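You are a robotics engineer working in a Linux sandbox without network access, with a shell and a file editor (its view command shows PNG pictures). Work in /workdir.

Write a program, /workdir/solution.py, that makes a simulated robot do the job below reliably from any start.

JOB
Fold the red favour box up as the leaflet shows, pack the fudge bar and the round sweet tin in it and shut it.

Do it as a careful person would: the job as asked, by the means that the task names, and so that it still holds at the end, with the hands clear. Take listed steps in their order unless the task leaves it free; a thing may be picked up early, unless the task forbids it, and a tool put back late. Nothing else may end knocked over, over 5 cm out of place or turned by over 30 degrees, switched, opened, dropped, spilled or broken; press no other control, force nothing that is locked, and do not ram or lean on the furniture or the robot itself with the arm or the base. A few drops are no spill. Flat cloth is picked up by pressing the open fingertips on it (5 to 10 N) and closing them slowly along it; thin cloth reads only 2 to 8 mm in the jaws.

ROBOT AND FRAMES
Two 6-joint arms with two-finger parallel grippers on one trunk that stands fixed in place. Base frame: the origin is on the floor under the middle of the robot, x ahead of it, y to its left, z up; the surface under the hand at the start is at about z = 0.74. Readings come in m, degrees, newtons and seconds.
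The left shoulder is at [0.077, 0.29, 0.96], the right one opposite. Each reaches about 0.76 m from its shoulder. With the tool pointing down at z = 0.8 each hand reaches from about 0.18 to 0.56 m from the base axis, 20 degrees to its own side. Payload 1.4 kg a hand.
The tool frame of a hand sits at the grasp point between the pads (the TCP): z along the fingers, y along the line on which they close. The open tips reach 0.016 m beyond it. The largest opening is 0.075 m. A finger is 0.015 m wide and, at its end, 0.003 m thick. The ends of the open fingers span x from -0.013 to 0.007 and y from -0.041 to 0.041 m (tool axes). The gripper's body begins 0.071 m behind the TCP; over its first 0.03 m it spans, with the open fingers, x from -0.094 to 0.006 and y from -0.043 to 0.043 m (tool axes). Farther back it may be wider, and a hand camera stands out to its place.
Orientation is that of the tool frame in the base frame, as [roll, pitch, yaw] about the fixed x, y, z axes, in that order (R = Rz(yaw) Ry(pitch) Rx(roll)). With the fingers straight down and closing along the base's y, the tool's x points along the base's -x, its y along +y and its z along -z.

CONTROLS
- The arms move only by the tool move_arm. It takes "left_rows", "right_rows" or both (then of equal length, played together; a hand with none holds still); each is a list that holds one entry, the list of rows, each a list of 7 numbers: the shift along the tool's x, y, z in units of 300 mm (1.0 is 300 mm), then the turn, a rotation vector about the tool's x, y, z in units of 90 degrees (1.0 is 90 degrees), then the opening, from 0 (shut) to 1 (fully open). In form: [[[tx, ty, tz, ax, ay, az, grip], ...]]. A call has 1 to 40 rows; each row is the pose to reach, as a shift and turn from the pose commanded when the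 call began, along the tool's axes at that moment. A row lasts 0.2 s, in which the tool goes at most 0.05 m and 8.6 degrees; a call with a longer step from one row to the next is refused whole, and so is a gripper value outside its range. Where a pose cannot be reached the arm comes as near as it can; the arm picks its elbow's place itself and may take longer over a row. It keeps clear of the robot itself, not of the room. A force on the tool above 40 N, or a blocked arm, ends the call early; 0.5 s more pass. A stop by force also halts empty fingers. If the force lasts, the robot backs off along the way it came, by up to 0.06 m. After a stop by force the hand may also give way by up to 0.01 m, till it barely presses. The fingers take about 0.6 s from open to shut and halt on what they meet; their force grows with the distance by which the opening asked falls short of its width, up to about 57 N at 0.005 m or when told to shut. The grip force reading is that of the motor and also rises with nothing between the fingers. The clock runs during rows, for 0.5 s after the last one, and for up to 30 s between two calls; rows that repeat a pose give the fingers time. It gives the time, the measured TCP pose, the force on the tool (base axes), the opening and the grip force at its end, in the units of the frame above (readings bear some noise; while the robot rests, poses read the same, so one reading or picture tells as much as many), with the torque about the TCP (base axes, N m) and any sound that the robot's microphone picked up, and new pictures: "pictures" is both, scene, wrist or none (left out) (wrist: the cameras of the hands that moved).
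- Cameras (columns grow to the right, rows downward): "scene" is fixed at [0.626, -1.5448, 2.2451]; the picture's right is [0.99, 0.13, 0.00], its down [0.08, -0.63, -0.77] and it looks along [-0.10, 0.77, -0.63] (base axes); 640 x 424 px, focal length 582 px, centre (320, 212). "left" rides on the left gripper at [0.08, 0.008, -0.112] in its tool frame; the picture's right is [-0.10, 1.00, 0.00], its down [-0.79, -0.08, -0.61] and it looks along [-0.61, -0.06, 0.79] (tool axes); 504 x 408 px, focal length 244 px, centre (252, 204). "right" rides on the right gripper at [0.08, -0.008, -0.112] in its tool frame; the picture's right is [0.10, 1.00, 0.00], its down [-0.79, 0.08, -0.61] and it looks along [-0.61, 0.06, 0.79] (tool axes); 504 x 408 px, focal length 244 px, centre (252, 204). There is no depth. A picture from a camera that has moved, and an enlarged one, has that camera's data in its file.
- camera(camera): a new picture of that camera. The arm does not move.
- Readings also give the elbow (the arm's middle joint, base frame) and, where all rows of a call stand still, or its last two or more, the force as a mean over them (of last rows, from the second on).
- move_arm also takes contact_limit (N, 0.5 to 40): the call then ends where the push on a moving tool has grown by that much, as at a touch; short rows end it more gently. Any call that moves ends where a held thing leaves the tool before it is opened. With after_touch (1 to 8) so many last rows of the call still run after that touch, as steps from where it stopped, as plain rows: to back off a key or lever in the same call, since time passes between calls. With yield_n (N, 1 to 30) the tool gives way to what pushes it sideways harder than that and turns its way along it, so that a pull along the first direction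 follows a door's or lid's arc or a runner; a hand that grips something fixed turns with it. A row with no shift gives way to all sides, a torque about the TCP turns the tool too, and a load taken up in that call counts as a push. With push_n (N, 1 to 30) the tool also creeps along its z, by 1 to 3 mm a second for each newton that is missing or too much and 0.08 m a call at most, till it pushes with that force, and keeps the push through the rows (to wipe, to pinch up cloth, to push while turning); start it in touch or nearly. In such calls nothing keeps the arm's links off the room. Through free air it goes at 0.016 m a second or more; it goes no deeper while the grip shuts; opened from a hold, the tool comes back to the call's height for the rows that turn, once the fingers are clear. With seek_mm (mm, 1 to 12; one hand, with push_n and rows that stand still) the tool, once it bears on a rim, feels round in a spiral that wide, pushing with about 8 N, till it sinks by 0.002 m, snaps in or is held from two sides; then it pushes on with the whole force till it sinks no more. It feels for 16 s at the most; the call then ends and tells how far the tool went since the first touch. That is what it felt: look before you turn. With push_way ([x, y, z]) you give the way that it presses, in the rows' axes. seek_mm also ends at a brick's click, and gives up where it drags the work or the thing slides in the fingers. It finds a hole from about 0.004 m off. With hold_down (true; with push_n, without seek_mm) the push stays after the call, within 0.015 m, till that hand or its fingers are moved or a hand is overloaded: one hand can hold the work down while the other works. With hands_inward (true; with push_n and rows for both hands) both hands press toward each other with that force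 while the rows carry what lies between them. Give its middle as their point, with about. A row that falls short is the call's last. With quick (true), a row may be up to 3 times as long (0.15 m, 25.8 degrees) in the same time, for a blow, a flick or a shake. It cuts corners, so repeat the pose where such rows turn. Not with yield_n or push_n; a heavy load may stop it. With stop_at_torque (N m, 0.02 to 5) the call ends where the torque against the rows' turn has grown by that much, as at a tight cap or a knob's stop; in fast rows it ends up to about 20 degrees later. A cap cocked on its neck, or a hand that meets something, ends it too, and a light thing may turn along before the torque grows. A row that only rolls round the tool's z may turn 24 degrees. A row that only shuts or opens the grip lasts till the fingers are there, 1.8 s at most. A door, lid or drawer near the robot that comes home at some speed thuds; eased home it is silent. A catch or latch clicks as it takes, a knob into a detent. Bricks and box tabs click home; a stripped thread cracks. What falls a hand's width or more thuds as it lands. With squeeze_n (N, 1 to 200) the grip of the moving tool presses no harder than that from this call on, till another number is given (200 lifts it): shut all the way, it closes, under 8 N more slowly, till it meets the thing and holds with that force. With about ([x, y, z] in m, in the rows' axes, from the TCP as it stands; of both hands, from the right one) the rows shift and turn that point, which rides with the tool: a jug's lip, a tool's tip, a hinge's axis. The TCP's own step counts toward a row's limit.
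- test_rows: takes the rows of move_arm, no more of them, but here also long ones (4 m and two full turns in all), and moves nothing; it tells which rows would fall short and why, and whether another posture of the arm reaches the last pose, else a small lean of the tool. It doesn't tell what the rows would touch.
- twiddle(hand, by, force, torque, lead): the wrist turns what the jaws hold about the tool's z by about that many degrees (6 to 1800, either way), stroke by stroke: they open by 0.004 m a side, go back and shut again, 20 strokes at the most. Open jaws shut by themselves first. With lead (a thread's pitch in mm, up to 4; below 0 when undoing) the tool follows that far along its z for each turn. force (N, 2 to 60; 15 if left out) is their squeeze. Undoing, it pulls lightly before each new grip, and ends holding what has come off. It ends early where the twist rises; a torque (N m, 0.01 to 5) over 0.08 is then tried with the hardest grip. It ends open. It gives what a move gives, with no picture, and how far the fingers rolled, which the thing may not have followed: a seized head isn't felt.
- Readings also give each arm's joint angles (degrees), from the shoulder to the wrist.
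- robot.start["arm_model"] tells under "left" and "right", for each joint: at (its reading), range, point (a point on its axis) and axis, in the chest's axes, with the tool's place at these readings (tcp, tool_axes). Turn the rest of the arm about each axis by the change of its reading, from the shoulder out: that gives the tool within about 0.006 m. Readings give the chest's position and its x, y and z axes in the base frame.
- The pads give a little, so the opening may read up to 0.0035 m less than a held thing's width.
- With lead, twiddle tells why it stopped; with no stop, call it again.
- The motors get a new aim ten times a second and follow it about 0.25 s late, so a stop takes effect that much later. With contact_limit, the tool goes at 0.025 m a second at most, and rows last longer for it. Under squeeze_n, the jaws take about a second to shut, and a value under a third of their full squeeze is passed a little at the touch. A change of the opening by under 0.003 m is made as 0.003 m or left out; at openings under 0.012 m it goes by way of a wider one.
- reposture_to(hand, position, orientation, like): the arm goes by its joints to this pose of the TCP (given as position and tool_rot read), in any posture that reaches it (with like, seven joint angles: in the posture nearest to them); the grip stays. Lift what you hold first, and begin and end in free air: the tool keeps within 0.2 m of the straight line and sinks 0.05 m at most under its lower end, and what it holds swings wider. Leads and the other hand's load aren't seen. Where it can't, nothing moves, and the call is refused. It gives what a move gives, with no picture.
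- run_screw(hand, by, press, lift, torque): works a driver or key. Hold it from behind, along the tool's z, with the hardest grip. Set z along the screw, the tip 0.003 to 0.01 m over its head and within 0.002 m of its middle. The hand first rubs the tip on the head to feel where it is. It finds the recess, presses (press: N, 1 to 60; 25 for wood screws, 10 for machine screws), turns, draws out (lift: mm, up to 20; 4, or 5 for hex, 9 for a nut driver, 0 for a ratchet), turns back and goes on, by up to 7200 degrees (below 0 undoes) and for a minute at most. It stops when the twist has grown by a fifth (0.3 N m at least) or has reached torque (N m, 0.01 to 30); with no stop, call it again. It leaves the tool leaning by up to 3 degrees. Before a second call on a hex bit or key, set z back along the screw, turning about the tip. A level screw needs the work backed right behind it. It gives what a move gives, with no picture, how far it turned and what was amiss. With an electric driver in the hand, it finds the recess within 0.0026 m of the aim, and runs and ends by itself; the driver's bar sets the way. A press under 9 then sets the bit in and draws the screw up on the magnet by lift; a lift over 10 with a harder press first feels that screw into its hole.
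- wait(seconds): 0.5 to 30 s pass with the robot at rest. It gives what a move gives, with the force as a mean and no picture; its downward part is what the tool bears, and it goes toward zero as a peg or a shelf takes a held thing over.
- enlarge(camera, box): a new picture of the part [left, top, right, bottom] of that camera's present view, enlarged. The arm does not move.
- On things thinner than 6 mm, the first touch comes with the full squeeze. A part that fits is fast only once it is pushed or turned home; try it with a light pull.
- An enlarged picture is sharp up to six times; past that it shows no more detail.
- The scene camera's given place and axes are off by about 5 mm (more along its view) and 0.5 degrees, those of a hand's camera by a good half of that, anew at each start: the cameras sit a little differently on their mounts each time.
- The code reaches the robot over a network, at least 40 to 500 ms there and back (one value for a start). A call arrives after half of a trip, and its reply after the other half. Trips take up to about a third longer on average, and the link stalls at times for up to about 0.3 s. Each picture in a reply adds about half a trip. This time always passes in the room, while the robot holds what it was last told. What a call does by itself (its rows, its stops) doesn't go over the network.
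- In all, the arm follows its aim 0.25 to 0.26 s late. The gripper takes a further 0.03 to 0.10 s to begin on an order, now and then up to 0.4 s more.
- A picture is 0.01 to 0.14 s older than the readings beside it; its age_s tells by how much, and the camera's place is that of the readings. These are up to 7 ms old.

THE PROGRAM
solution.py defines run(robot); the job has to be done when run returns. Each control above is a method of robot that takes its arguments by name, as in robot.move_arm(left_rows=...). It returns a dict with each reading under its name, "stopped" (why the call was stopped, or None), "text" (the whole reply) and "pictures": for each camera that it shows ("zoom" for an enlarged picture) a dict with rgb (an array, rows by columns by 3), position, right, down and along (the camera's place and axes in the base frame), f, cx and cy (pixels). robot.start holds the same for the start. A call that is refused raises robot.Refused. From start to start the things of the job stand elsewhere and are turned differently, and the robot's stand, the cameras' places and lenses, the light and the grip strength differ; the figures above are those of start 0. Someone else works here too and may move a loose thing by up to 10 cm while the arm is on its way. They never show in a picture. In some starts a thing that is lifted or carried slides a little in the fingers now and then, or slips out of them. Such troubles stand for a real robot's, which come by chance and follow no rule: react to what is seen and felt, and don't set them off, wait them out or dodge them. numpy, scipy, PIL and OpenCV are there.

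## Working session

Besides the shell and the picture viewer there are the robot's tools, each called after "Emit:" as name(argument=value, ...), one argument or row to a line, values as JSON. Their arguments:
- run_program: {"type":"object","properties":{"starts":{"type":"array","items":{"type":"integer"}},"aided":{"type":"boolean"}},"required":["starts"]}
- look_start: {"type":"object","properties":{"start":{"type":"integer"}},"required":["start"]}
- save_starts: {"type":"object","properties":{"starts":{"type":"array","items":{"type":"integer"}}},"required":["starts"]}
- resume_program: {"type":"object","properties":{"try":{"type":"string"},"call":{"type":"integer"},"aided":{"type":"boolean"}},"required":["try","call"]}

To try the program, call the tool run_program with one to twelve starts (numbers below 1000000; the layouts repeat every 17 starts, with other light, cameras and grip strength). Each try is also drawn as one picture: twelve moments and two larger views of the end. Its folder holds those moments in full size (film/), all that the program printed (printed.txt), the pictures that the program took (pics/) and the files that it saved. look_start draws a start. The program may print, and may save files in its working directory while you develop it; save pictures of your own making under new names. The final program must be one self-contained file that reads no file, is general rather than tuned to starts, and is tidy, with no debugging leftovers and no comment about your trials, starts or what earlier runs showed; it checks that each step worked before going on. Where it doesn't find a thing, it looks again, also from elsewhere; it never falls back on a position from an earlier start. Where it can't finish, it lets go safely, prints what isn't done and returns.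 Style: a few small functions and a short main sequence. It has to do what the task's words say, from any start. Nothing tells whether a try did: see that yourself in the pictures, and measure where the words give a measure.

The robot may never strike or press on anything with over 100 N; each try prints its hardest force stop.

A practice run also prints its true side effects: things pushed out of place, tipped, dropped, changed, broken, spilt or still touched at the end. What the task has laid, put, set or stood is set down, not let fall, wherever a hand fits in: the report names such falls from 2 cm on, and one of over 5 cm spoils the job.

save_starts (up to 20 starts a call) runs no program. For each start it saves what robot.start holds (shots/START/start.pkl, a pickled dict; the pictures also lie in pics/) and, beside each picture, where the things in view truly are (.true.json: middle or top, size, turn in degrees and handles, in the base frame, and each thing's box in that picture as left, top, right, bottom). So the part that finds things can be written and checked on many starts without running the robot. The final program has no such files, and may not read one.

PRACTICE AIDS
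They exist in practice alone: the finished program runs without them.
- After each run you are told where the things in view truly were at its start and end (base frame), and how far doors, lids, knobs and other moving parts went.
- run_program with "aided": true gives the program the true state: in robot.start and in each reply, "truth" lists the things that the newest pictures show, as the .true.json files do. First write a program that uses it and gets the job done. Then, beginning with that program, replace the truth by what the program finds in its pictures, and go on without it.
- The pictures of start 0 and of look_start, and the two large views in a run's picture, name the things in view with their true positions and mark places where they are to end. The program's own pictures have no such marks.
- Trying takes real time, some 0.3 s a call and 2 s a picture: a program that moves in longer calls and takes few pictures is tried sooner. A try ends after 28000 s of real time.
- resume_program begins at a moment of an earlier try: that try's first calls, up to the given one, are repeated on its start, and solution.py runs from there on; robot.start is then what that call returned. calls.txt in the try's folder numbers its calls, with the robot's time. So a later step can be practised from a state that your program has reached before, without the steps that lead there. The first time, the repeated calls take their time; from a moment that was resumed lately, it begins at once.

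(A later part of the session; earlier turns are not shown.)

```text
truly, at the start (base frame, m): red favour box middle [0.314, 0.193, 0.741], turned -7.0 degrees; fudge bar middle [0.491, -0.024, 0.758], turned -115.0 degrees; red favour box inside top [0.314, 0.197, 0.743], turned -7.0 degrees; round sweet tin middle [0.583, -0.074, 0.759], turned -119.0 degrees; red favour box front wall middle [0.302, 0.095, 0.741], turned to 0.0 degrees (shut 90.0, open 0.0); red favour box left outer wall middle [0.174, 0.209, 0.741], turned to 0.0 degrees (shut 90.0, open 0.0); water jug middle [0.46, -0.629, 0.865], turned 135.0 degrees; red favour box back wall middle [0.325, 0.291, 0.741], turned to -0.0 degrees (shut 90.0, open 0.0); red favour box left front ear middle [0.168, 0.111, 0.741], turned to -0.0 degrees (shut 90.0, open 0.0); red favour box left wall top middle [0.138, 0.213, 0.741], turned to 0.0 degrees (shut 90.0, open 0.0); red favour box left back ear middle [0.191, 0.305, 0.741], turned to 0.0 degrees (shut 90.0, open 0.0); red favour box left inner wall middle [0.103, 0.217, 0.741], turned to 0.0 degrees (shut 90.0, open 0.0); red favour box right outer wall middle [0.454, 0.176, 0.741], turned to 0.0 degrees (shut 90.0, open 0.0); red favour box right front ear middle [0.436, 0.08, 0.741], turned to -0.0 degrees (shut 90.0, open 0.0); red favour box right back ear middle [0.459, 0.274, 0.741], turned to 0.0 degrees (shut 90.0, open 0.0); red favour box lid middle [0.337, 0.388, 0.741], turned to 0.0 degrees (shut 90.0, open 0.0)
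truly, at the end (base frame, m): red favour box left wall top middle [0.288, 0.215, 0.806], turned to 93.0 degrees (shut 90.0, open 0.0); red favour box left lid wing middle [0.293, 0.209, 0.78], turned to 89.1 degrees (shut 90.0, open 0.0); red favour box left outer wall middle [0.286, 0.218, 0.774], turned to 89.6 degrees (shut 90.0, open 0.0); red favour box left inner wall middle [0.29, 0.212, 0.774], turned to 86.4 degrees (shut 90.0, open 0.0); red favour box lid middle [0.356, 0.135, 0.804], turned to 90.9 degrees (shut 90.0, open 0.0); red favour box back wall middle [0.406, 0.177, 0.774], turned to 91.2 degrees (shut 90.0, open 0.0); red favour box right wall top middle [0.423, 0.054, 0.807], turned to 85.9 degrees (shut 90.0, open 0.0); red favour box right lid wing middle [0.418, 0.06, 0.78], turned to 89.1 degrees (shut 90.0, open 0.0); red favour box right outer wall middle [0.425, 0.052, 0.774], turned to 89.6 degrees (shut 90.0, open 0.0); red favour box front wall middle [0.304, 0.091, 0.774], turned to 89.2 degrees (shut 90.0, open 0.0); red favour box right inner wall middle [0.421, 0.057, 0.775], turned to 93.5 degrees (shut 90.0, open 0.0); sweets parts board middle [0.536, -0.048, 0.744], turned -119.0 degrees; leaflet middle [0.614, 0.572, 0.873], turned -51.0 degrees
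truly, parts that move: red favour box front wall turns from 90 (shut) to 0 (open) degrees: 0 at the start, 0 to 136 on the way, 89.2 at the end; red favour box left outer wall turns from 90 (shut) to 0 (open) degrees: 0 at the start, 0 to 90.3 on the way, 89.6 at the end; red favour box back wall turns from 90 (shut) to 0 (open) degrees: -0 at the start, -0 to 122.2 on the way, 91.2 at the end; red favour box left front ear turns from 90 (shut) to 0 (open) degrees: -0 at the start, -2.1 to 89.8 on the way, 89.6 at the end; red favour box left wall top turns from 90 (shut) to 0 (open) degrees: 0 at the start, 0 to 94.5 on the way, 93 at the end; red favour box left back ear turns from 90 (shut) to 0 (open) degrees: 0 at the start, 0 to 89.9 on the way, 89.6 at the end; red favour box left inner wall turns from 90 (shut) to 0 (open) degrees: 0 at the start, 0 to 110.9 on the way, 86.4 at the end; red favour box right outer wall turns from 90 (shut) to 0 (open) degrees: 0 at the start, -0.1 to 90.4 on the way, 89.6 at the end

start 60: the program ran to its end; ended at 1013 s after 563 calls; force stops 0; side effects: none; picture: runs/082_start60/film.png
truly, at the start (base frame, m): red favour box middle [0.395, 0.23, 0.741], turned -80.0 degrees; fudge bar middle [0.452, -0.164, 0.758], turned -131.0 degrees; red favour box inside top [0.399, 0.23, 0.743], turned -80.0 degrees; round sweet tin middle [0.526, -0.239, 0.759], turned -135.0 degrees; shredded paper tuft middle [0.378, -0.616, 0.983], turned -60.0 degrees; left small pail handle middle [0.397, -0.658, 0.929], turned to -0.0 degrees (shut 0.0, open 266.0); shredded paper tuft middle [0.299, -0.661, 0.983], turned -60.0 degrees; small tin pail middle [0.362, -0.678, 0.925], turned -60.0 degrees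; shredded paper tuft middle [0.424, -0.695, 0.983], turned -60.0 degrees; red favour box front wall middle [0.298, 0.213, 0.741], turned to 0.0 degrees (shut 90.0, open 0.0); shredded paper tuft middle [0.345, -0.741, 0.983], turned -60.0 degrees; red favour box right front ear middle [0.322, 0.08, 0.741], turned to -0.0 degrees (shut 90.0, open 0.0); red favour box right outer wall middle [0.419, 0.091, 0.741], turned to 0.0 degrees (shut 90.0, open 0.0); red favour box left front ear middle [0.276, 0.346, 0.741], turned to -0.0 degrees (shut 90.0, open 0.0); red favour box back wall middle [0.493, 0.246, 0.741], turned to -0.0 degrees (shut 90.0, open 0.0); red favour box right wall top middle [0.425, 0.055, 0.741], turned to 0.0 degrees (shut 90.0, open 0.0)
truly, at the end (base frame, m): red favour box left wall top middle [0.319, 0.216, 0.806], turned to 92.5 degrees (shut 90.0, open 0.0); red favour box left outer wall middle [0.317, 0.218, 0.774], turned to 89.6 degrees (shut 90.0, open 0.0); red favour box left lid wing middle [0.324, 0.209, 0.78], turned to 89.1 degrees (shut 90.0, open 0.0); red favour box left inner wall middle [0.322, 0.213, 0.774], turned to 86.8 degrees (shut 90.0, open 0.0); red favour box lid middle [0.387, 0.135, 0.804], turned to 90.9 degrees (shut 90.0, open 0.0); red favour box back wall middle [0.437, 0.177, 0.774], turned to 91.2 degrees (shut 90.0, open 0.0); sweets parts board middle [0.488, -0.2, 0.744], turned -135.0 degrees; red favour box right wall top middle [0.454, 0.054, 0.806], turned to 92.2 degrees (shut 90.0, open 0.0); red favour box front wall middle [0.335, 0.092, 0.774], turned to 89.2 degrees (shut 90.0, open 0.0); red favour box right lid wing middle [0.449, 0.06, 0.78], turned to 89.1 degrees (shut 90.0, open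 0.0); red favour box right outer wall middle [0.456, 0.051, 0.774], turned to 89.6 degrees (shut 90.0, open 0.0); red favour box right inner wall middle [0.451, 0.057, 0.774], turned to 87.2 degrees (shut 90.0, open 0.0)
truly, parts that move: left small pail handle turns from 0 (shut) to 266 (open) degrees: -0 at the start, -0 to -0 on the way, -0 at the end; red favour box front wall turns from 90 (shut) to 0 (open) degrees: 0 at the start, 0 to 136.2 on the way, 89.2 at the end; red favour box right front ear turns from 90 (shut) to 0 (open) degrees: -0 at the start, -2.2 to 90 on the way, 89.6 at the end; red favour box right outer wall turns from 90 (shut) to 0 (open) degrees: 0 at the start, -0.1 to 90.4 on the way, 89.6 at the end; red favour box left front ear turns from 90 (shut) to 0 (open) degrees: -0 at the start, -2.2 to 90 on the way, 89.6 at the end; red favour box back wall turns from 90 (shut) to 0 (open) degrees: -0 at the start, -0.1 to 121.7 on the way, 91.2 at the end; red favour box right wall top turns from 90 (shut) to 0 (open) degrees: 0 at the start, 0 to 94.1 on the way, 92.2 at the end; red favour box left inner wall turns from 90 (shut) to 0 (open) degrees: 0 at the start, 0 to 111.6 on the way, 86.8 at the end

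start 61: the program ran to its end; ended at 1056 s after 520 calls; force stops 0; side effects: none; picture: runs/082_start61/film.png
truly, at the start (base frame, m): red favour box middle [0.265, 0.15, 0.741], turned -37.0 degrees; fudge bar middle [0.592, -0.046, 0.758], turned -151.0 degrees; red favour box inside top [0.267, 0.153, 0.743], turned -37.0 degrees; round sweet tin middle [0.637, -0.141, 0.759], turned -155.0 degrees; red favour box back wall middle [0.324, 0.229, 0.741], turned to -0.0 degrees (shut 90.0, open 0.0); red favour box lid middle [0.383, 0.307, 0.741], turned to 0.0 degrees (shut 90.0, open 0.0); red favour box left back ear middle [0.215, 0.309, 0.741], turned to 0.0 degrees (shut 90.0, open 0.0); red favour box right back ear middle [0.431, 0.147, 0.741], turned to 0.0 degrees (shut 90.0, open 0.0); red favour box left lid wing middle [0.286, 0.381, 0.741], turned to 0.0 degrees (shut 90.0, open 0.0); red favour box right lid wing middle [0.48, 0.235, 0.741], turned to 0.0 degrees (shut 90.0, open 0.0); red favour box left outer wall middle [0.152, 0.234, 0.741], turned to 0.0 degrees (shut 90.0, open 0.0); red favour box right outer wall middle [0.377, 0.065, 0.741], turned to 0.0 degrees (shut 90.0, open 0.0); red favour box tuck flap middle [0.439, 0.382, 0.741], turned to -0.0 degrees (shut 90.0, open 0.0); red favour box front wall middle [0.205, 0.071, 0.741], turned to 0.0 degrees (shut 90.0, open 0.0); red favour box left wall top middle [0.123, 0.256, 0.741], turned to 0.0 degrees (shut 90.0, open 0.0); red favour box right wall top middle [0.406, 0.044, 0.741], turned to 0.0 degrees (shut 90.0, open 0.0)
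truly, at the end (base frame, m): red favour box middle [0.38, 0.13, 0.741], turned -50.0 degrees; red favour box left wall top middle [0.312, 0.211, 0.806], turned to 92.9 degrees (shut 90.0, open 0.0); red favour box left outer wall middle [0.31, 0.213, 0.774], turned to 89.6 degrees (shut 90.0, open 0.0); red favour box left lid wing middle [0.317, 0.205, 0.78], turned to 89.1 degrees (shut 90.0, open 0.0); red favour box left inner wall middle [0.315, 0.208, 0.774], turned to 86.4 degrees (shut 90.0, open 0.0); red favour box lid middle [0.38, 0.13, 0.804], turned to 90.9 degrees (shut 90.0, open 0.0); red favour box back wall middle [0.43, 0.172, 0.774], turned to 91.2 degrees (shut 90.0, open 0.0); red favour box right wall top middle [0.447, 0.049, 0.807], turned to 85.3 degrees (shut 90.0, open 0.0); red favour box front wall middle [0.329, 0.087, 0.774], turned to 89.2 degrees (shut 90.0, open 0.0); red favour box tuck flap middle [0.331, 0.089, 0.773], turned to 88.8 degrees (shut 90.0, open 0.0); red favour box right lid wing middle [0.442, 0.055, 0.78], turned to 89.1 degrees (shut 90.0, open 0.0); red favour box right outer wall middle [0.45, 0.047, 0.774], turned to 89.6 degrees (shut 90.0, open 0.0); red favour box right inner wall middle [0.445, 0.052, 0.775], turned to 94.0 degrees (shut 90.0, open 0.0); leaflet middle [0.589, 0.464, 0.873], turned -41.0 degrees; sweets parts board middle [0.614, -0.091, 0.744], turned -155.0 degrees
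truly, parts that move: red favour box back wall turns from 90 (shut) to 0 (open) degrees: -0 at the start, -0.1 to 121.8 on the way, 91.2 at the end; red favour box lid turns from 90 (shut) to 0 (open) degrees: 0 at the start, -1.5 to 90.9 on the way, 90.9 at the end; red favour box left back ear turns from 90 (shut) to 0 (open) degrees: 0 at the start, 0 to 90 on the way, 89.6 at the end; red favour box right back ear turns from 90 (shut) to 0 (open) degrees: 0 at the start, 0 to 90.1 on the way, 89.6 at the end; red favour box left lid wing turns from 90 (shut) to 0 (open) degrees: 0 at the start, -1.4 to 89.1 on the way, 89.1 at the end; red favour box right lid wing turns from 90 (shut) to 0 (open) degrees: 0 at the start, -0.2 to 89.1 on the way, 89.1 at the end; red favour box left outer wall turns from 90 (shut) to 0 (open) degrees: 0 at the start, 0 to 90.4 on the way, 89.6 at the end; red favour box right outer wall turns from 90 (shut) to 0 (open) degrees: 0 at the start, -0.1 to 90.4 on the way, 89.6 at the end

start 62: the program ran to its end; ended at 1015 s after 494 calls; force stops 0; side effects: none; picture: runs/082_start62/film.png
truly, at the start (base frame, m): red favour box middle [0.367, 0.196, 0.741], turned -89.0 degrees; fudge bar middle [0.439, -0.191, 0.758], turned 132.0 degrees; red favour box inside top [0.371, 0.196, 0.743], turned -89.0 degrees; round sweet tin middle [0.356, -0.255, 0.759], turned 128.0 degrees; shredded paper tuft middle [0.278, -0.616, 0.983], turned -60.0 degrees; left small pail handle middle [0.297, -0.658, 0.929], turned to -0.0 degrees (shut 0.0, open 266.0); red favour box front wall middle [0.268, 0.194, 0.741], turned to 0.0 degrees (shut 90.0, open 0.0); small tin pail middle [0.262, -0.678,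 0.925], turned -60.0 degrees; red favour box back wall middle [0.466, 0.197, 0.741], turned to -0.0 degrees (shut 90.0, open 0.0); red favour box right outer wall middle [0.369, 0.055, 0.741], turned to 0.0 degrees (shut 90.0, open 0.0); red favour box right front ear middle [0.271, 0.06, 0.741], turned to -0.0 degrees (shut 90.0, open 0.0); red favour box right wall top middle [0.369, 0.019, 0.741], turned to 0.0 degrees (shut 90.0, open 0.0); red favour box right back ear middle [0.467, 0.062, 0.741], turned to 0.0 degrees (shut 90.0, open 0.0); red favour box left outer wall middle [0.365, 0.337, 0.741], turned to 0.0 degrees (shut 90.0, open 0.0); red favour box left front ear middle [0.268, 0.329, 0.741], turned to -0.0 degrees (shut 90.0, open 0.0); red favour box left back ear middle [0.463, 0.332, 0.741], turned to 0.0 degrees (shut 90.0, open 0.0)
truly, at the end (base frame, m): red favour box left wall top middle [0.309, 0.21, 0.806], turned to 92.9 degrees (shut 90.0, open 0.0); red favour box left outer wall middle [0.307, 0.212, 0.774], turned to 89.6 degrees (shut 90.0, open 0.0); red favour box left lid wing middle [0.314, 0.203, 0.78], turned to 89.1 degrees (shut 90.0, open 0.0); red favour box left inner wall middle [0.312, 0.207, 0.774], turned to 86.5 degrees (shut 90.0, open 0.0); sweets parts board middle [0.4, -0.221, 0.744], turned 128.0 degrees; red favour box lid middle [0.376, 0.129, 0.804], turned to 90.9 degrees (shut 90.0, open 0.0); red favour box back wall middle [0.427, 0.17, 0.774], turned to 91.2 degrees (shut 90.0, open 0.0); red favour box right wall top middle [0.443, 0.047, 0.806], turned to 92.4 degrees (shut 90.0, open 0.0); red favour box front wall middle [0.325, 0.086, 0.774], turned to 89.2 degrees (shut 90.0, open 0.0); red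 favour box right lid wing middle [0.438, 0.053, 0.78], turned to 89.1 degrees (shut 90.0, open 0.0); red favour box right outer wall middle [0.445, 0.045, 0.774], turned to 89.6 degrees (shut 90.0, open 0.0); red favour box right inner wall middle [0.441, 0.05, 0.774], turned to 87.0 degrees (shut 90.0, open 0.0)
truly, parts that move: left small pail handle turns from 0 (shut) to 266 (open) degrees: -0 at the start, -0 to -0 on the way, -0 at the end; red favour box front wall turns from 90 (shut) to 0 (open) degrees: 0 at the start, 0 to 136.8 on the way, 89.2 at the end; red favour box back wall turns from 90 (shut) to 0 (open) degrees: -0 at the start, -0.1 to 121.9 on the way, 91.2 at the end; red favour box right outer wall turns from 90 (shut) to 0 (open) degrees: 0 at the start, -0.1 to 90.4 on the way, 89.6 at the end; red favour box right front ear turns from 90 (shut) to 0 (open) degrees: -0 at the start, -3.1 to 90 on the way, 89.6 at the end; red favour box right wall top turns from 90 (shut) to 0 (open) degrees: 0 at the start, 0 to 98.7 on the way, 92.4 at the end; red favour box right back ear turns from 90 (shut) to 0 (open) degrees: 0 at the start, 0 to 90 on the way, 89.6 at the end; red favour box left outer wall turns from 90 (shut) to 0 (open) degrees: 0 at the start, 0 to 90.1 on the way, 89.6 at the end
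```

```bash
cd /workdir/dev; ./brief 082
```

```text
== start51: sur45 front165 back219 ears266 sr322 sl367 wl393 wr429 tuck439 get439 toD457 p1484 [sweet tin is not in the] p2536 shut567 end571 
== start52: sur45 front139 2x[back wall is not folded far enough] back287 ears334 sr392 sl439 wl465 wr509 tuck519 4x[fudge bar has moved] ! FAILED: the fudge bar has moved 
== start53: sur46 front127 back182 ears229 sr288 sl336 wl363 wr399 tuck409 [fudge bar is not in the] get438 toD463 p1490 4x[fudge bar cannot be gripped where it lies] ! FAILED: the fudge bar cannot be gripped where it lies 
== start54: sur45 front126 back172 ears228 sr295 sl347 wl373 wr409 tuck419 get419 toD437 p1466 [sweet tin has moved] p2508 4x[lid is not folded far enough] ! FAILED: the lid is not folded far enough 
== start55: sur45 front108 [back wall is not folded far enough] back188 ears235 sr297 sl343 wl369 wr405 tuck415 get415 toD433 p1460 p2506 shut539 end543 
== start56: sur45 front149 back204 ears251 sr325 sl390 wl417 wr453 tuck463 get463 toD481 p1508 p2535 shut566 end570 
== start57: sur47 front120 back166 ears212 sr269 sl314 wl341 wr377 tuck387 get387 toD405 p1433 [sweet tin is not to be seen] [sweet tin is not in the] p2498 shut528 end532 
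== start58: sur45 front124 back186 ears232 sr293 sl341 wl367 wr403 tuck413 get413 toD431 p1460 p2486 shut517 end521 
== start59: sur45 front120 back183 ears230 sr288 sl336 wl363 wr399 tuck409 get409 toD427 p1454 p2481 shut511 end515 
== start60: sur47 front116 back163 ears210 sr278 sl331 wl357 wr393 tuck403 get403 toD421 2x[fudge bar is not to be seen] p1485 p2511 2x[box is not to be seen] shut559 end563 
== start61: sur46 front136 back182 ears230 sr295 sl340 wl367 wr403 tuck413 get413 toD431 p1460 p2486 shut516 end520 
== start62: sur45 front114 back161 ears209 sr270 sl315 wl341 wr377 tuck387 get387 toD405 p1433 p2459 shut490 end494 
```

```bash
cd /workdir/runs; sed -n '/MARK tuck/,$p' 082_start52/log.txt | cut -c1-150 | head -70
```

```text
MARK tuck 519 t=1085 (391 180 -86) tf:49 rlw:84 llw:81
. 520 end_front l -55 -68 36 e -2 2 -2 F 2 2 5 w2.4/54  
. 522 carry l -56 -72 42 e -2 -2 -2 F 0 2 -2 w2.4/56  
. 523 carry l -56 -71 37 e -2 -2 -2 F 0 0 1 w2.4/55  
. 524 end_front l -56 -67 36 e 0 -1 -1 F -2 1 11 w2.4/55  
+ 527 look carry 0.83 (344 200 -88) tf:49 rlw:84 llw:83
+ 529 sight fudge 1.82 718 -22 768
? plan plan_grip r 0:j44 1:j16
+ 533 sight fudge 1.46 698 -49 768
Trying again: the fudge bar has moved.
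. 534 ear_hands r 276 306 82 e 0 -5 -7 F -2 6 -1 w75.0/0  
. 536 let_go l -89 -64 81 e -2 4 0 F 1 1 -1 w40.5/0  
. 537 ear_hands l -119 -61 123 e -2 5 1 F 0 1 0 w55.5/0  
+ 541 look attempt 0.80 (345 200 -88) tf:49 rlw:88 llw:81
+ 543 sight fudge 1.62 726 -21 768
? plan plan_grip r 0:j28
+ 545 sight fudge 1.59 768 1 768
Trying again: the fudge bar has moved.
. 546 ear_hands l -200 -37 242 e 1 0 1 F -2 1 0 w75.0/0  
. 548 ear_hands r 250 352 63 e 1 -3 -7 F -2 5 -1 w75.0/0  
+ 552 look attempt 0.82 (345 200 -88) tf:50 rlw:94 llw:81
+ 554 sight fudge 1.77 719 -24 768
? plan plan_grip r 0:j24
+ 556 sight fudge 1.66 743 -10 768
Trying again: the fudge bar has moved.
. 557 ear_hands l -199 -39 235 e 1 0 -2 F -1 2 0 w75.0/0  
. 559 ear_hands r 275 318 100 e 0 0 -2 F -2 5 -1 w75.0/0  
+ 563 look attempt 0.79 (345 200 -88) tf:50 rlw:90 llw:81
+ 565 sight fudge 1.70 719 -25 768
? plan plan_grip r 0:j25
+ 567 sight fudge 1.85 766 17 768
Trying again: the fudge bar has moved.
. 568 ear_hands l -199 -38 241 e 1 0 1 F -1 -1 -1 w75.0/0  
. 570 ear_hands r 252 347 70 e 0 -1 0 F -1 3 0 w75.0/0  
+ 574 look attempt 0.81 (345 200 -88) tf:50 rlw:96 llw:81
+ 576 sight fudge 1.91 720 -24 768
? plan plan_grip r 0:j30
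+ 578 sight fudge 1.49 753 1 768
! <run_path>.Failed: the fudge bar has moved
. 578  l -201 -38 239 e 0 0 0 F -1 0 0 w75.0/0  
. 578  r 253 349 70 e 1 0 0 F 1 -5 0 w75.0/0  
```

```bash
cd /workdir/runs; sed -n '/MARK tuck/,$p' 082_start53/log.txt | cut -c1-150 | grep -v "stand_by\|travel" | head -120
```

```text
MARK tuck 409 t=893 (392 188 -85) tf:49 rlw:80 llw:85
. 410 end_front l -57 -67 36 e -4 1 -2 F 0 1 1 w2.5/56  
. 412 carry l -57 -70 44 e -3 -3 0 F 1 2 -1 w2.5/56  
. 413 carry l -56 -72 39 e -3 -4 -1 F -1 0 1 w2.5/56  
. 414 end_front l -58 -66 36 e -3 0 -2 F 0 1 3 w2.5/56  
+ 417 look carry 0.86 (345 199 -85) tf:50 rlw:80 llw:90
+ 419 sight fudge 1.64 623 26 768
+ 421 sight fudge 1.58 624 29 768
. 422 take r 178 243 32 e 2 -5 -9 F -4 5 -1 w74.5/0  
. 424 take r 177 245 14 e 2 -3 -1 F 0 0 2 w74.5/0  
. 426 p_lightly r 175 247 11 e 0 -1 -4 F 2 -1 0 w38.7/0  
. 427 p_lightly r 173 250 16 e -2 2 1 F 1 -2 0 w14.7/0  
. 428 p_lightly r 175 247 11 e -1 -2 -4 F 1 -2 0 w0.0/0  
. 429 p_lightly r 174 247 11 e -1 -2 -4 F 2 -2 0 w0.0/0  
. 430 take r 174 250 54 e 0 0 0 F -1 0 -2 w0.0/0  
Trying again: the fudge bar is not in the hand.
. 431 ear_hands r 170 212 90 e 2 -2 3 F -3 3 -1 w15.0/0  
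. 433 let_go l -91 -63 83 e -2 3 1 F 0 0 -2 w40.5/0  
. 434 ear_hands l -120 -62 125 e -2 2 1 F 1 -1 -2 w55.5/0  
+ 438 look attempt 0.82 (345 199 -85) tf:50 rlw:80 llw:82
MARK get 438 t=953 (345 199 -85) tf:50 rlw:80 llw:82
+ 442 look take_hold 0.81 (345 199 -85) tf:50 rlw:81 llw:83
+ 446 look confirm 0.85 (346 198 -85) tf:50 rlw:82 llw:82
. 447 take_hold r 57 -69 36 e 2 -2 4 F 3 -1 2 w2.5/56  
. 448 end_front r 58 -69 35 e 0 -2 0 F -2 2 6 w2.5/56  
. 450 carry r 59 -71 47 e 2 -4 5 F 0 -4 0 w2.5/56  
. 451 carry r 59 -74 41 e 2 -8 4 F 0 0 0 w2.5/56  
. 452 end_front r 60 -70 39 e 0 -3 -2 F 0 2 2 w2.5/56  
+ 455 look carry 0.88 (360 121 -49) tf:46 rlw:81 llw:82
. 456 end_front r 60 -68 39 e 0 -5 -2 F 0 4 0 w2.5/56  
. 458 carry r 60 -68 52 e 0 -5 5 F 0 -4 0 w2.5/56  
. 459 carry r 60 -69 46 e 0 -6 5 F -1 1 0 w2.5/56  
. 460 end_front r 60 -71 44 e 0 -4 -2 F -1 -3 1 w2.5/56  
+ 463 look carry 0.77 (364 123 -48) tf:46 rlw:81 llw:79
MARK toD 463 t=995 (364 123 -48) tf:46 rlw:81 llw:79
. 464 let_go r 80 -64 99 e 0 -2 4 F -1 0 -1 w40.5/0  
+ 468 look pack 0.85 (363 121 -48) tf:45 rlw:81 llw:79
+ 470 sight sweet 2.75 551 -44 769
+ 472 sight sweet 2.43 548 -46 769
. 473 take r 247 18 42 e -1 -8 4 F 0 0 1 w75.0/0  
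. 475 take r 246 19 16 e -2 -7 4 F 0 0 1 w75.0/0  
. 477 p_lightly r 248 23 15 e 0 -3 2 F 1 3 -2 w54.0/0  
. 478 p_lightly r 249 22 15 e 1 -3 2 F -1 0 1 w52.5/8  
. 479 p_lightly r 249 22 15 e 1 -4 3 F 0 1 0 w52.5/9  
. 480 take r 250 23 57 e 2 -3 4 F 0 -1 -3 w52.5/8  
+ 484 look confirm 0.77 (362 122 -48) tf:45 rlw:81 llw:81
. 485 set_down r -34 -4 24 e 2 -8 2 F 0 0 1 w52.5/9  
. 487 set_down r -34 -4 8 e 2 -8 2 F -1 0 2 w52.5/8  
. 488 set_down r -35 4 97 e 1 0 6 F 0 0 -2 w66.5/0  
+ 490 inbox sweet True -36 -1 23 0
MARK p1 490 t=1052 (362 122 -48) tf:45 rlw:81 llw:81
+ 494 look pack 0.80 (362 121 -48) tf:45 rlw:81 llw:80
+ 496 sight fudge 1.80 652 25 768
Trying again: the fudge bar cannot be gripped where it lies.
. 497 ear_hands l -191 85 241 e 0 0 2 F 0 0 -1 w75.0/0  
. 499 ear_hands r 174 -40 174 e -1 0 6 F 0 3 0 w75.0/0  
+ 505 look attempt 0.84 (363 120 -48) tf:45 rlw:70 llw:85
+ 509 look pack 0.84 (362 121 -48) tf:45 rlw:80 llw:85
+ 511 sight fudge 1.82 651 24 768
Trying again: the fudge bar cannot be gripped where it lies.
. 512 ear_hands l -194 86 242 e -1 0 2 F 1 0 0 w75.0/0  
. 514 ear_hands r 232 -11 160 e 1 2 -1 F 1 2 -1 w75.0/0  
+ 518 look attempt 0.86 (363 121 -48) tf:45 rlw:80 llw:84
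+ 522 look pack 0.86 (362 121 -48) tf:45 rlw:81 llw:84
+ 524 sight fudge 1.82 649 18 768
Trying again: the fudge bar cannot be gripped where it lies.
. 525 ear_hands l -193 89 239 e -1 1 0 F -1 0 -1 w75.0/0  
. 527 ear_hands r 230 -13 161 e 0 1 -1 F 1 2 -1 w75.0/0  
+ 531 look attempt 0.84 (363 121 -48) tf:45 rlw:70 llw:91
+ 535 look pack 0.85 (362 121 -48) tf:45 rlw:81 llw:86
+ 537 sight fudge 1.74 651 22 768
Trying again: the fudge bar cannot be gripped where it lies.
. 538 ear_hands l -193 87 240 e -1 0 0 F 0 -1 -2 w75.0/0  
. 540 ear_hands r 238 16 128 e 0 0 0 F -1 0 1 w75.0/0  
+ 544 look attempt 0.82 (363 121 -48) tf:45 rlw:80 llw:84
+ 548 look pack 0.82 (363 121 -48) tf:45 rlw:80 llw:83
+ 550 sight fudge 1.72 651 22 768
! <run_path>.Failed: the fudge bar cannot be gripped where it lies
. 550  l -190 85 238 e 0 -2 -1 F -1 1 0 w75.0/0  
. 550  r 236 20 129 e 0 -1 0 F -1 -4 0 w75.0/0  
```

```bash
cd /workdir/dev; cat src/d_room.py | sed -n '/^def best_outline/,$p' | head -120; ./py -c "
from ed import *
show('e','sight');show('e','locate');show('c','grip_lightly')" ; ls /workdir/runs/082_start52/pics | tail -8; cat util.py | head -20
```

```text
def best_outline(name, rims, grid, sides=(0, 0), on_top=0, on_sides=0):
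    """How well a thing fits at best a map of bright rims and maps of how its top and sides look, and its top's pose there."""
    cell, fits = grid[1, 0, 0] - grid[0, 0, 0], []
    half = int(SIZES[name].max() / cell) + 5

    def filled(corners):
        outline = cv2.convexHull(np.int32(16 * (corners[:, ::-1] / cell + half)))
        return cv2.fillConvexPoly(np.zeros((2 * half + 1,) * 2), outline, 1, shift=4)

    for yaw in range(0, 180, 180 if name == "sweet tin" else 2):
        corners = (LABEL if name == "sweet tin" else CORNERS) * SIZES[name][:2] @ spin(Z, -yaw)[:2, :2]
        top = filled(corners)
        side = filled(np.r_[corners, corners + sides]) - top
        terms = [(rims, (top + SIDE_SHADE[name] * side) / cv2.arcLength(np.float32(corners / cell), True)),
                 (on_top, top / top.sum()), (on_sides, side / (side.sum() + 1))]
        score = sum(cv2.filter2D(np.float32(image), -1, kernel) for image, kernel in terms if np.ndim(image))
        fits.append((score.max(), pose(grid.reshape(-1, 3)[score.argmax()], yaw * Z)))
    return max(fits, key=lambda fit: fit[0])


def depth_in(cells):
    """How far each cell of the plan lies inside these; less than zero outside them."""
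    return CELL * (ndimage.distance_transform_edt(cells) - ndimage.distance_transform_edt(~cells))


class Room:
    """A plan of the table: where it is bare, where something pale stands on it or by it, and where the loose things lie."""

    def __init__(self):
        self.votes, self.things = np.zeros((5, *PLAN.shape[:2]), np.float32), {}
        self.to_edge = self.to_tall = np.ones(PLAN.shape[:2])
        self.lean = 0 * PLAN

    def add(self, view, eye, box):
        """Count what a picture shows at each cell. The bare table is the smooth region round the flat blank."""
        rgb = log_colours(view, 1.5)
        smooth = (norm(np.gradient(rgb, axis=(0, 1)), axis=0).max(2) < 0.012) & ~view.red & np.isinf(view.cover)
        regions = ndimage.label(ndimage.binary_opening(smooth, iterations=2))[0]
        round_blank = apply(inv(eye) @ box, 1.1 * np.concatenate([points[cut] for points, _, cut in RIMS.values()]))
        counts = np.bincount(regions[view.index(view.project(round_blank))], minlength=regions.max() + 1)
        bare = (counts[regions] > 8) & (regions > 0)
        if bare.any():
            tint = rgb - np.median(rgb[bare], 0)
            pale = (np.ptp(tint, axis=2) < 0.25) & (tint.mean(2) > -0.3)
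            maps = np.ones_like(bare), ndimage.binary_dilation(bare, iterations=4), pale, view.red
            votes, weight = np.nan_to_num([rectify(view, eye, image, PLAN) for image in maps]), 0.1 if view.camera == "scene" else 1
            self.votes[:4] += np.maximum(weight, 0.3 * votes[1]) * votes
            self.votes[4] += weight * bright_rims(rectify(view, eye, rgb[..., 1] - rgb[..., 2], PLAN + SIZES["board"] * Z))

    def survey(self, panels):
        """Draw the plan. Of the tall things, the leaflet has red on it and leans back; a wall goes on beside the robot."""
        seen, bare, pale, red, rims = self.votes
        blank = np.min([beside(name, apply(inv(T), PLAN)) for name, T in panels.items()], 0) < 0.015
        bare = blank | ndimage.binary_closing(blank | (bare > 0.3 * seen), iterations=3)
        score, self.things["board"] = best_outline("board", rims / (seen + 1), PLAN + SIZES["board"] * Z)
        if score < 0.25:
            raise Failed("the board with the goods is not to be seen")
        board = self.gap_to("board", PLAN) < 0.03
        covered = ndimage.binary_opening(~bare & ~board & (pale > 0.5 * seen) & (PLAN[..., 0] > 0.28))
        patches = ndimage.label(covered & (depth_in(depth_in(covered) > 0.025) > -0.08))[0]
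        tall = (patches > 0) & (np.bincount(patches.ravel())[patches] * CELL**2 > 0.012)
        leaflet = depth_in(bare | board | (red <= 0.15 * seen)) < depth_in(~tall).clip(0) + 0.13
        wall = (tall & ~leaflet & (abs(PLAN[..., 1]) > 0.38))[cell_of(np.maximum(PLAN, (0.42, -1, 0)))]
        self.to_edge, self.to_tall = depth_in(bare | board), depth_in(~tall & ~wall)
        nearest = sorted(PLAN[leaflet & tall] - panels["floor"][:3, 3], key=norm)[:150]
        self.lean = 0.48 * leaflet[..., None] * unit(sum(nearest, 0 * X))

    def gap_to(self, name, points):
        outside = abs(apply(inv(self.things[name]), points) + SIZES[name] * Z / 2) - SIZES[name] / 2
        return norm(outside.clip(0), axis=-1) + outside[..., :2].max(-1).clip(max=0) * (outside[..., 2] < 0)

    def locate(self, name, view, eye, centre, reach):
        """Find a thing within reach of this place, on the board or beside it."""
        grid, camera = level_grid(centre, reach, 0.0015), eye[:3, 3]
        sides = SIZES[name][2] * (camera - centre)[:2] / (camera[2] - TABLE)
        bare = PLAN[(self.to_edge > 0.02) & (self.gap_to("board", PLAN) > 0.03)][None, ::3]
        colours, table = (rectify(view, eye, log_colours(view, 0.8), points) for points in (grid, bare))
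        if np.isnan(table).all():
            raise Failed("the table is not to be seen")
        colours -= np.nanmedian(table[table[..., 2] >= np.nanmedian(table[..., 2])], 0)
        card = ndimage.maximum_filter(ndimage.minimum_filter(view.red, 15), 23)
        beyond = camera + (grid - camera) * (camera[2] - TABLE) / (camera - centre)[2]
        colours[(self.to_edge[cell_of(beyond)] < 0.005) | (rectify(view, eye, card, grid) > 0)] = np.nan
        for other in self.things.keys() - {name, "board"}:
            colours[self.gap_to(other, grid) < 0.005] = np.nan
        red, green, blue = np.moveaxis(colours, 2, 0)
        white, printed = ndimage.maximum_filter(np.nan_to_num(green), 30), norm(slopes(red), axis=0)
        paper = 2 * green.clip(-1, 0.2) - 2 * (red < white - 0.9) - 6 * (red - blue - 0.12).clip(0, 0.25)
        looks = (np.nan_to_num(1.5 * printed**2 + paper),) if name == "fudge bar" else (printed, red < white - 1)
        score, top = best_outline(name, bright_rims(blue), grid, sides, *looks)
        if score < LEAST_FIT[name]:
            raise Failed(f"the {name} is not to be seen")
        on_board = self.gap_to("board", np.r_[top[:2, 3], TABLE + 0.001]) < 0
        level = TABLE + on_board * SIZES["board"][2] + SIZES[name][2]
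        top[:3, 3] += (top[:3, 3] - camera) * (level - top[2, 3]) / (top[2, 3] - camera[2])
        self.things[name] = top

    def gap(self, points, leeway=0):
        """How far these points are from the robot's trunk and, with this leeway, from what is on the table."""
        return np.min([self.to_tall[cell_of(points - self.lean[cell_of(points)] * (points[..., 2:] - TABLE))] + leeway,
                       *(self.gap_to(name, points) + leeway for name in self.things),
                       *(norm(points - points.clip(*block), axis=-1) for block in TRUNK)], 0)


    def sight(self, name, centre, reach):
        view = self.view("right")
        self.room.locate(name, view, self.tracker.camera(view, self.tracker.state), centre, reach)
def locate(rig, name):
    """Find a thing with the right hand's camera: close to where it was, or else round the board from other sides."""
    board = rig.room.things["board"] @ pose(SIZES[name] * Z)
    last = rig.room.things.get(name, board)
    for near, side, height, reach in ((last, 0, 0.13, 0.1), (last, 0, 0.22, 0.2), (last, 50, 0.11, 0.12),
                                      (board, 70, 0.2, 0.25), (board, -70, 0.2, 0.3)):
        with suppress(Failed):
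            watch(rig.right, viewpoint(rig.right, near[:3, 3], side, height), near[:3, 3] + 0.04 * Z)
            return rig.sight(name, near[:3, 3], reach)
    raise Failed(f"the {name} is not to be seen")
    def grip_lightly(self, step, force):
        """Close the jaws with this force, and wait till they have come to rest."""
        self.move(step, squeeze_n=force)
        for _ in range(8):
            before = self.width
            self.move(step, step)
            if before - self.width < 0.001:
                break
631_left.json
631_left.png
632_right.json
632_right.png
634_right.json
634_right.png
636_right.json
636_right.png
import numpy as np, cv2, pickle, json, glob, os
from PIL import Image
def start(s): return pickle.load(open(f'/workdir/shots/{s}/start.pkl','rb'))
def truth(s):
    o={}
    for c in ['scene','left','right']:
        for x in json.load(open(f'/workdir/shots/{s}/pics/000_{c}.true.json'))['things']: o[x['name']]=x
    return o
def loadpic(p):
    d=json.load(open(p.replace('.png','.json')))
    d={k:(np.array(v) if isinstance(v,list) else v) for k,v in d.items()}
    d['rgb']=np.array(Image.open(p).convert('RGB')); return d
def proj(p,X):
    d=np.asarray(X,float)-p['position']; z=d@p['along']
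    return np.stack([p['cx']+p['f']*(d@p['right'])/z,p['cy']+p['f']*(d@p['down'])/z],-1)
def montage(ims,cols,path,scale=1):
    ims=[Image.open(i) if isinstance(i,str) else (Image.fromarray(i) if isinstance(i,np.ndarray) else i) for i in ims]
    w=max(i.width for i in ims);h=max(i.height for i in ims)
    W=Image.new('RGB',(w*cols,h*((len(ims)+cols-1)//cols)))
    for k,i in enumerate(ims): W.paste(i,(w*(k%cols),h*(k//cols)))
```

```bash
cd /workdir/dev; cat ld.py gs.py | head -70; ls /workdir/runs/082_start52/sight*; ls /workdir/runs/082_start53/sight*
```

```text
from base import *
import zlib,json,copy
from PIL import Image
_P={}
def pics(d):
    if d not in _P:
        _P[d]={}
        for f in glob.glob(d+'/pics/*.png'):
            a=np.array(Image.open(f).convert('RGB'));_P[d][zlib.crc32(np.ascontiguousarray(a[::7,::7]).tobytes())]=f
    return _P[d]
def load(f,after=True):
    st=pickle.load(open(f,'rb'));P=pics(os.path.dirname(f));t=Tracker.__new__(Tracker);t.__dict__.update(st['tracker'])
    if after: t.state=st['after']
    V=[View(c,dict(p,rgb=np.array(Image.open(P[p['rgb']]).convert('RGB'))),a) for c,p,a in st['views']]
    for v in V: t.hide_robot(v)
    return st,t,V
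def looks(run): return sorted(glob.glob(f'/workdir/runs/{run}/look*.pkl'))
def grid(ims,cols,name='z',scale=1):
    h=max(i.shape[0] for i in ims);w=max(i.shape[1] for i in ims);o=np.zeros((h*-(-len(ims)//cols),w*cols,3),np.uint8)
    for k,i in enumerate(ims): o[k//cols*h:k//cols*h+i.shape[0],k%cols*w:k%cols*w+i.shape[1]]=np.nan_to_num(i)
    Image.fromarray(cv2.resize(o,None,fx=scale,fy=scale,interpolation=cv2.INTER_AREA)).save(f'/workdir/pics/{name}.png')
def replay(f,rig=None,**k):
    """run Rig.look on a saved look; with rig given, keep its tracker"""
    st,t,V=load(f,False);r=Rig.__new__(Rig);r.__dict__.update(dict(trusted={'left','right'}),**st['rig']);r.readings=st['readings'];r.tracker=rig.tracker if rig else t
    if rig: r.trusted=rig.trusted
    if k.pop('first',0): r.trusted=set()
    r.left,r.right=r.arms=Arm.__new__(Arm),Arm.__new__(Arm)
    for a,d in zip(r.arms,st['arms']): a.__dict__.update(d);a.rig=r
    for v in V: r.tracker.hide_robot(v)
    r.view=lambda c,s=0:[v for v in V if v.camera==c][0];r.st=st;r.V=V;r.good=r.look(**k);return r
"""collect goods sightings: (view, eye, truth) -> /tmp/gs.pkl"""
from ld import *
O=[]
for f in sorted(glob.glob('/workdir/runs/*/sight*.pkl')):
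    try: st,t,V=load(f)
    except Exception as e: print(f,repr(e)[:40]);continue
    v=V[-1];del v.to_border;T={n:pose(np.add(x['centre'],SIZES[n]*Z/2)+st['dev'].get('off',0),x['yaw']*Z) for n,tn in zip(GOODS,('fudge bar','round sweet tin')) for x in[st['T'].get(tn)] if x}
    O.append((f.split('/')[3].replace('_start','s')+':'+f[-7:-4],v.__dict__,t.camera(v,t.state),T,st.get('args'),st['room'],t.state))
pickle.dump(O,open('/tmp/gs.pkl','wb'));print(len(O))
/workdir/runs/082_start52/sight0043.pkl
/workdir/runs/082_start52/sight0045.pkl
/workdir/runs/082_start52/sight0529.pkl
/workdir/runs/082_start52/sight0533.pkl
/workdir/runs/082_start52/sight0543.pkl
/workdir/runs/082_start52/sight0545.pkl
/workdir/runs/082_start52/sight0554.pkl
/workdir/runs/082_start52/sight0556.pkl
/workdir/runs/082_start52/sight0565.pkl
/workdir/runs/082_start52/sight0567.pkl
/workdir/runs/082_start52/sight0576.pkl
/workdir/runs/082_start52/sight0578.pkl
/workdir/runs/082_start53/sight0044.pkl
/workdir/runs/082_start53/sight0046.pkl
/workdir/runs/082_start53/sight0419.pkl
/workdir/runs/082_start53/sight0421.pkl
/workdir/runs/082_start53/sight0470.pkl
/workdir/runs/082_start53/sight0472.pkl
/workdir/runs/082_start53/sight0496.pkl
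/workdir/runs/082_start53/sight0511.pkl
/workdir/runs/082_start53/sight0524.pkl
/workdir/runs/082_start53/sight0537.pkl
/workdir/runs/082_start53/sight0550.pkl
```

```bash
cd /workdir/dev; cat > sv.py <<'E'
"""sv.py RUN_startN:call ... : sight pictures with the estimate drawn"""
from ld import *
ims=[]
for a in sys.argv[1:]:
    r,n=a.split(':');st,t,V=load(f'/workdir/runs/{r}/sight{int(n):04d}.pkl');v=V[-1];eye=t.camera(v,t.state);name=st['args'][0]
    im=np.array(Image.open(pics(f'/workdir/runs/{r}')[st['views'][-1][1]['rgb']]).convert('RGB'))
    P=v.project(apply(inv(eye)@st['room']['things'][name],np.c_[CORNERS*SIZES[name][:2],[0]*4]))
    for p in P: cv2.circle(im,(int(p[0]),int(p[1])),2,(0,255,0),-1)
    ims.append(im)
grid(ims,3)
E
./py sv.py 082_start52:529 082_start52:533 082_start52:545 082_start53:419 082_start53:421 082_start53:496
```

```text
(no output)
```

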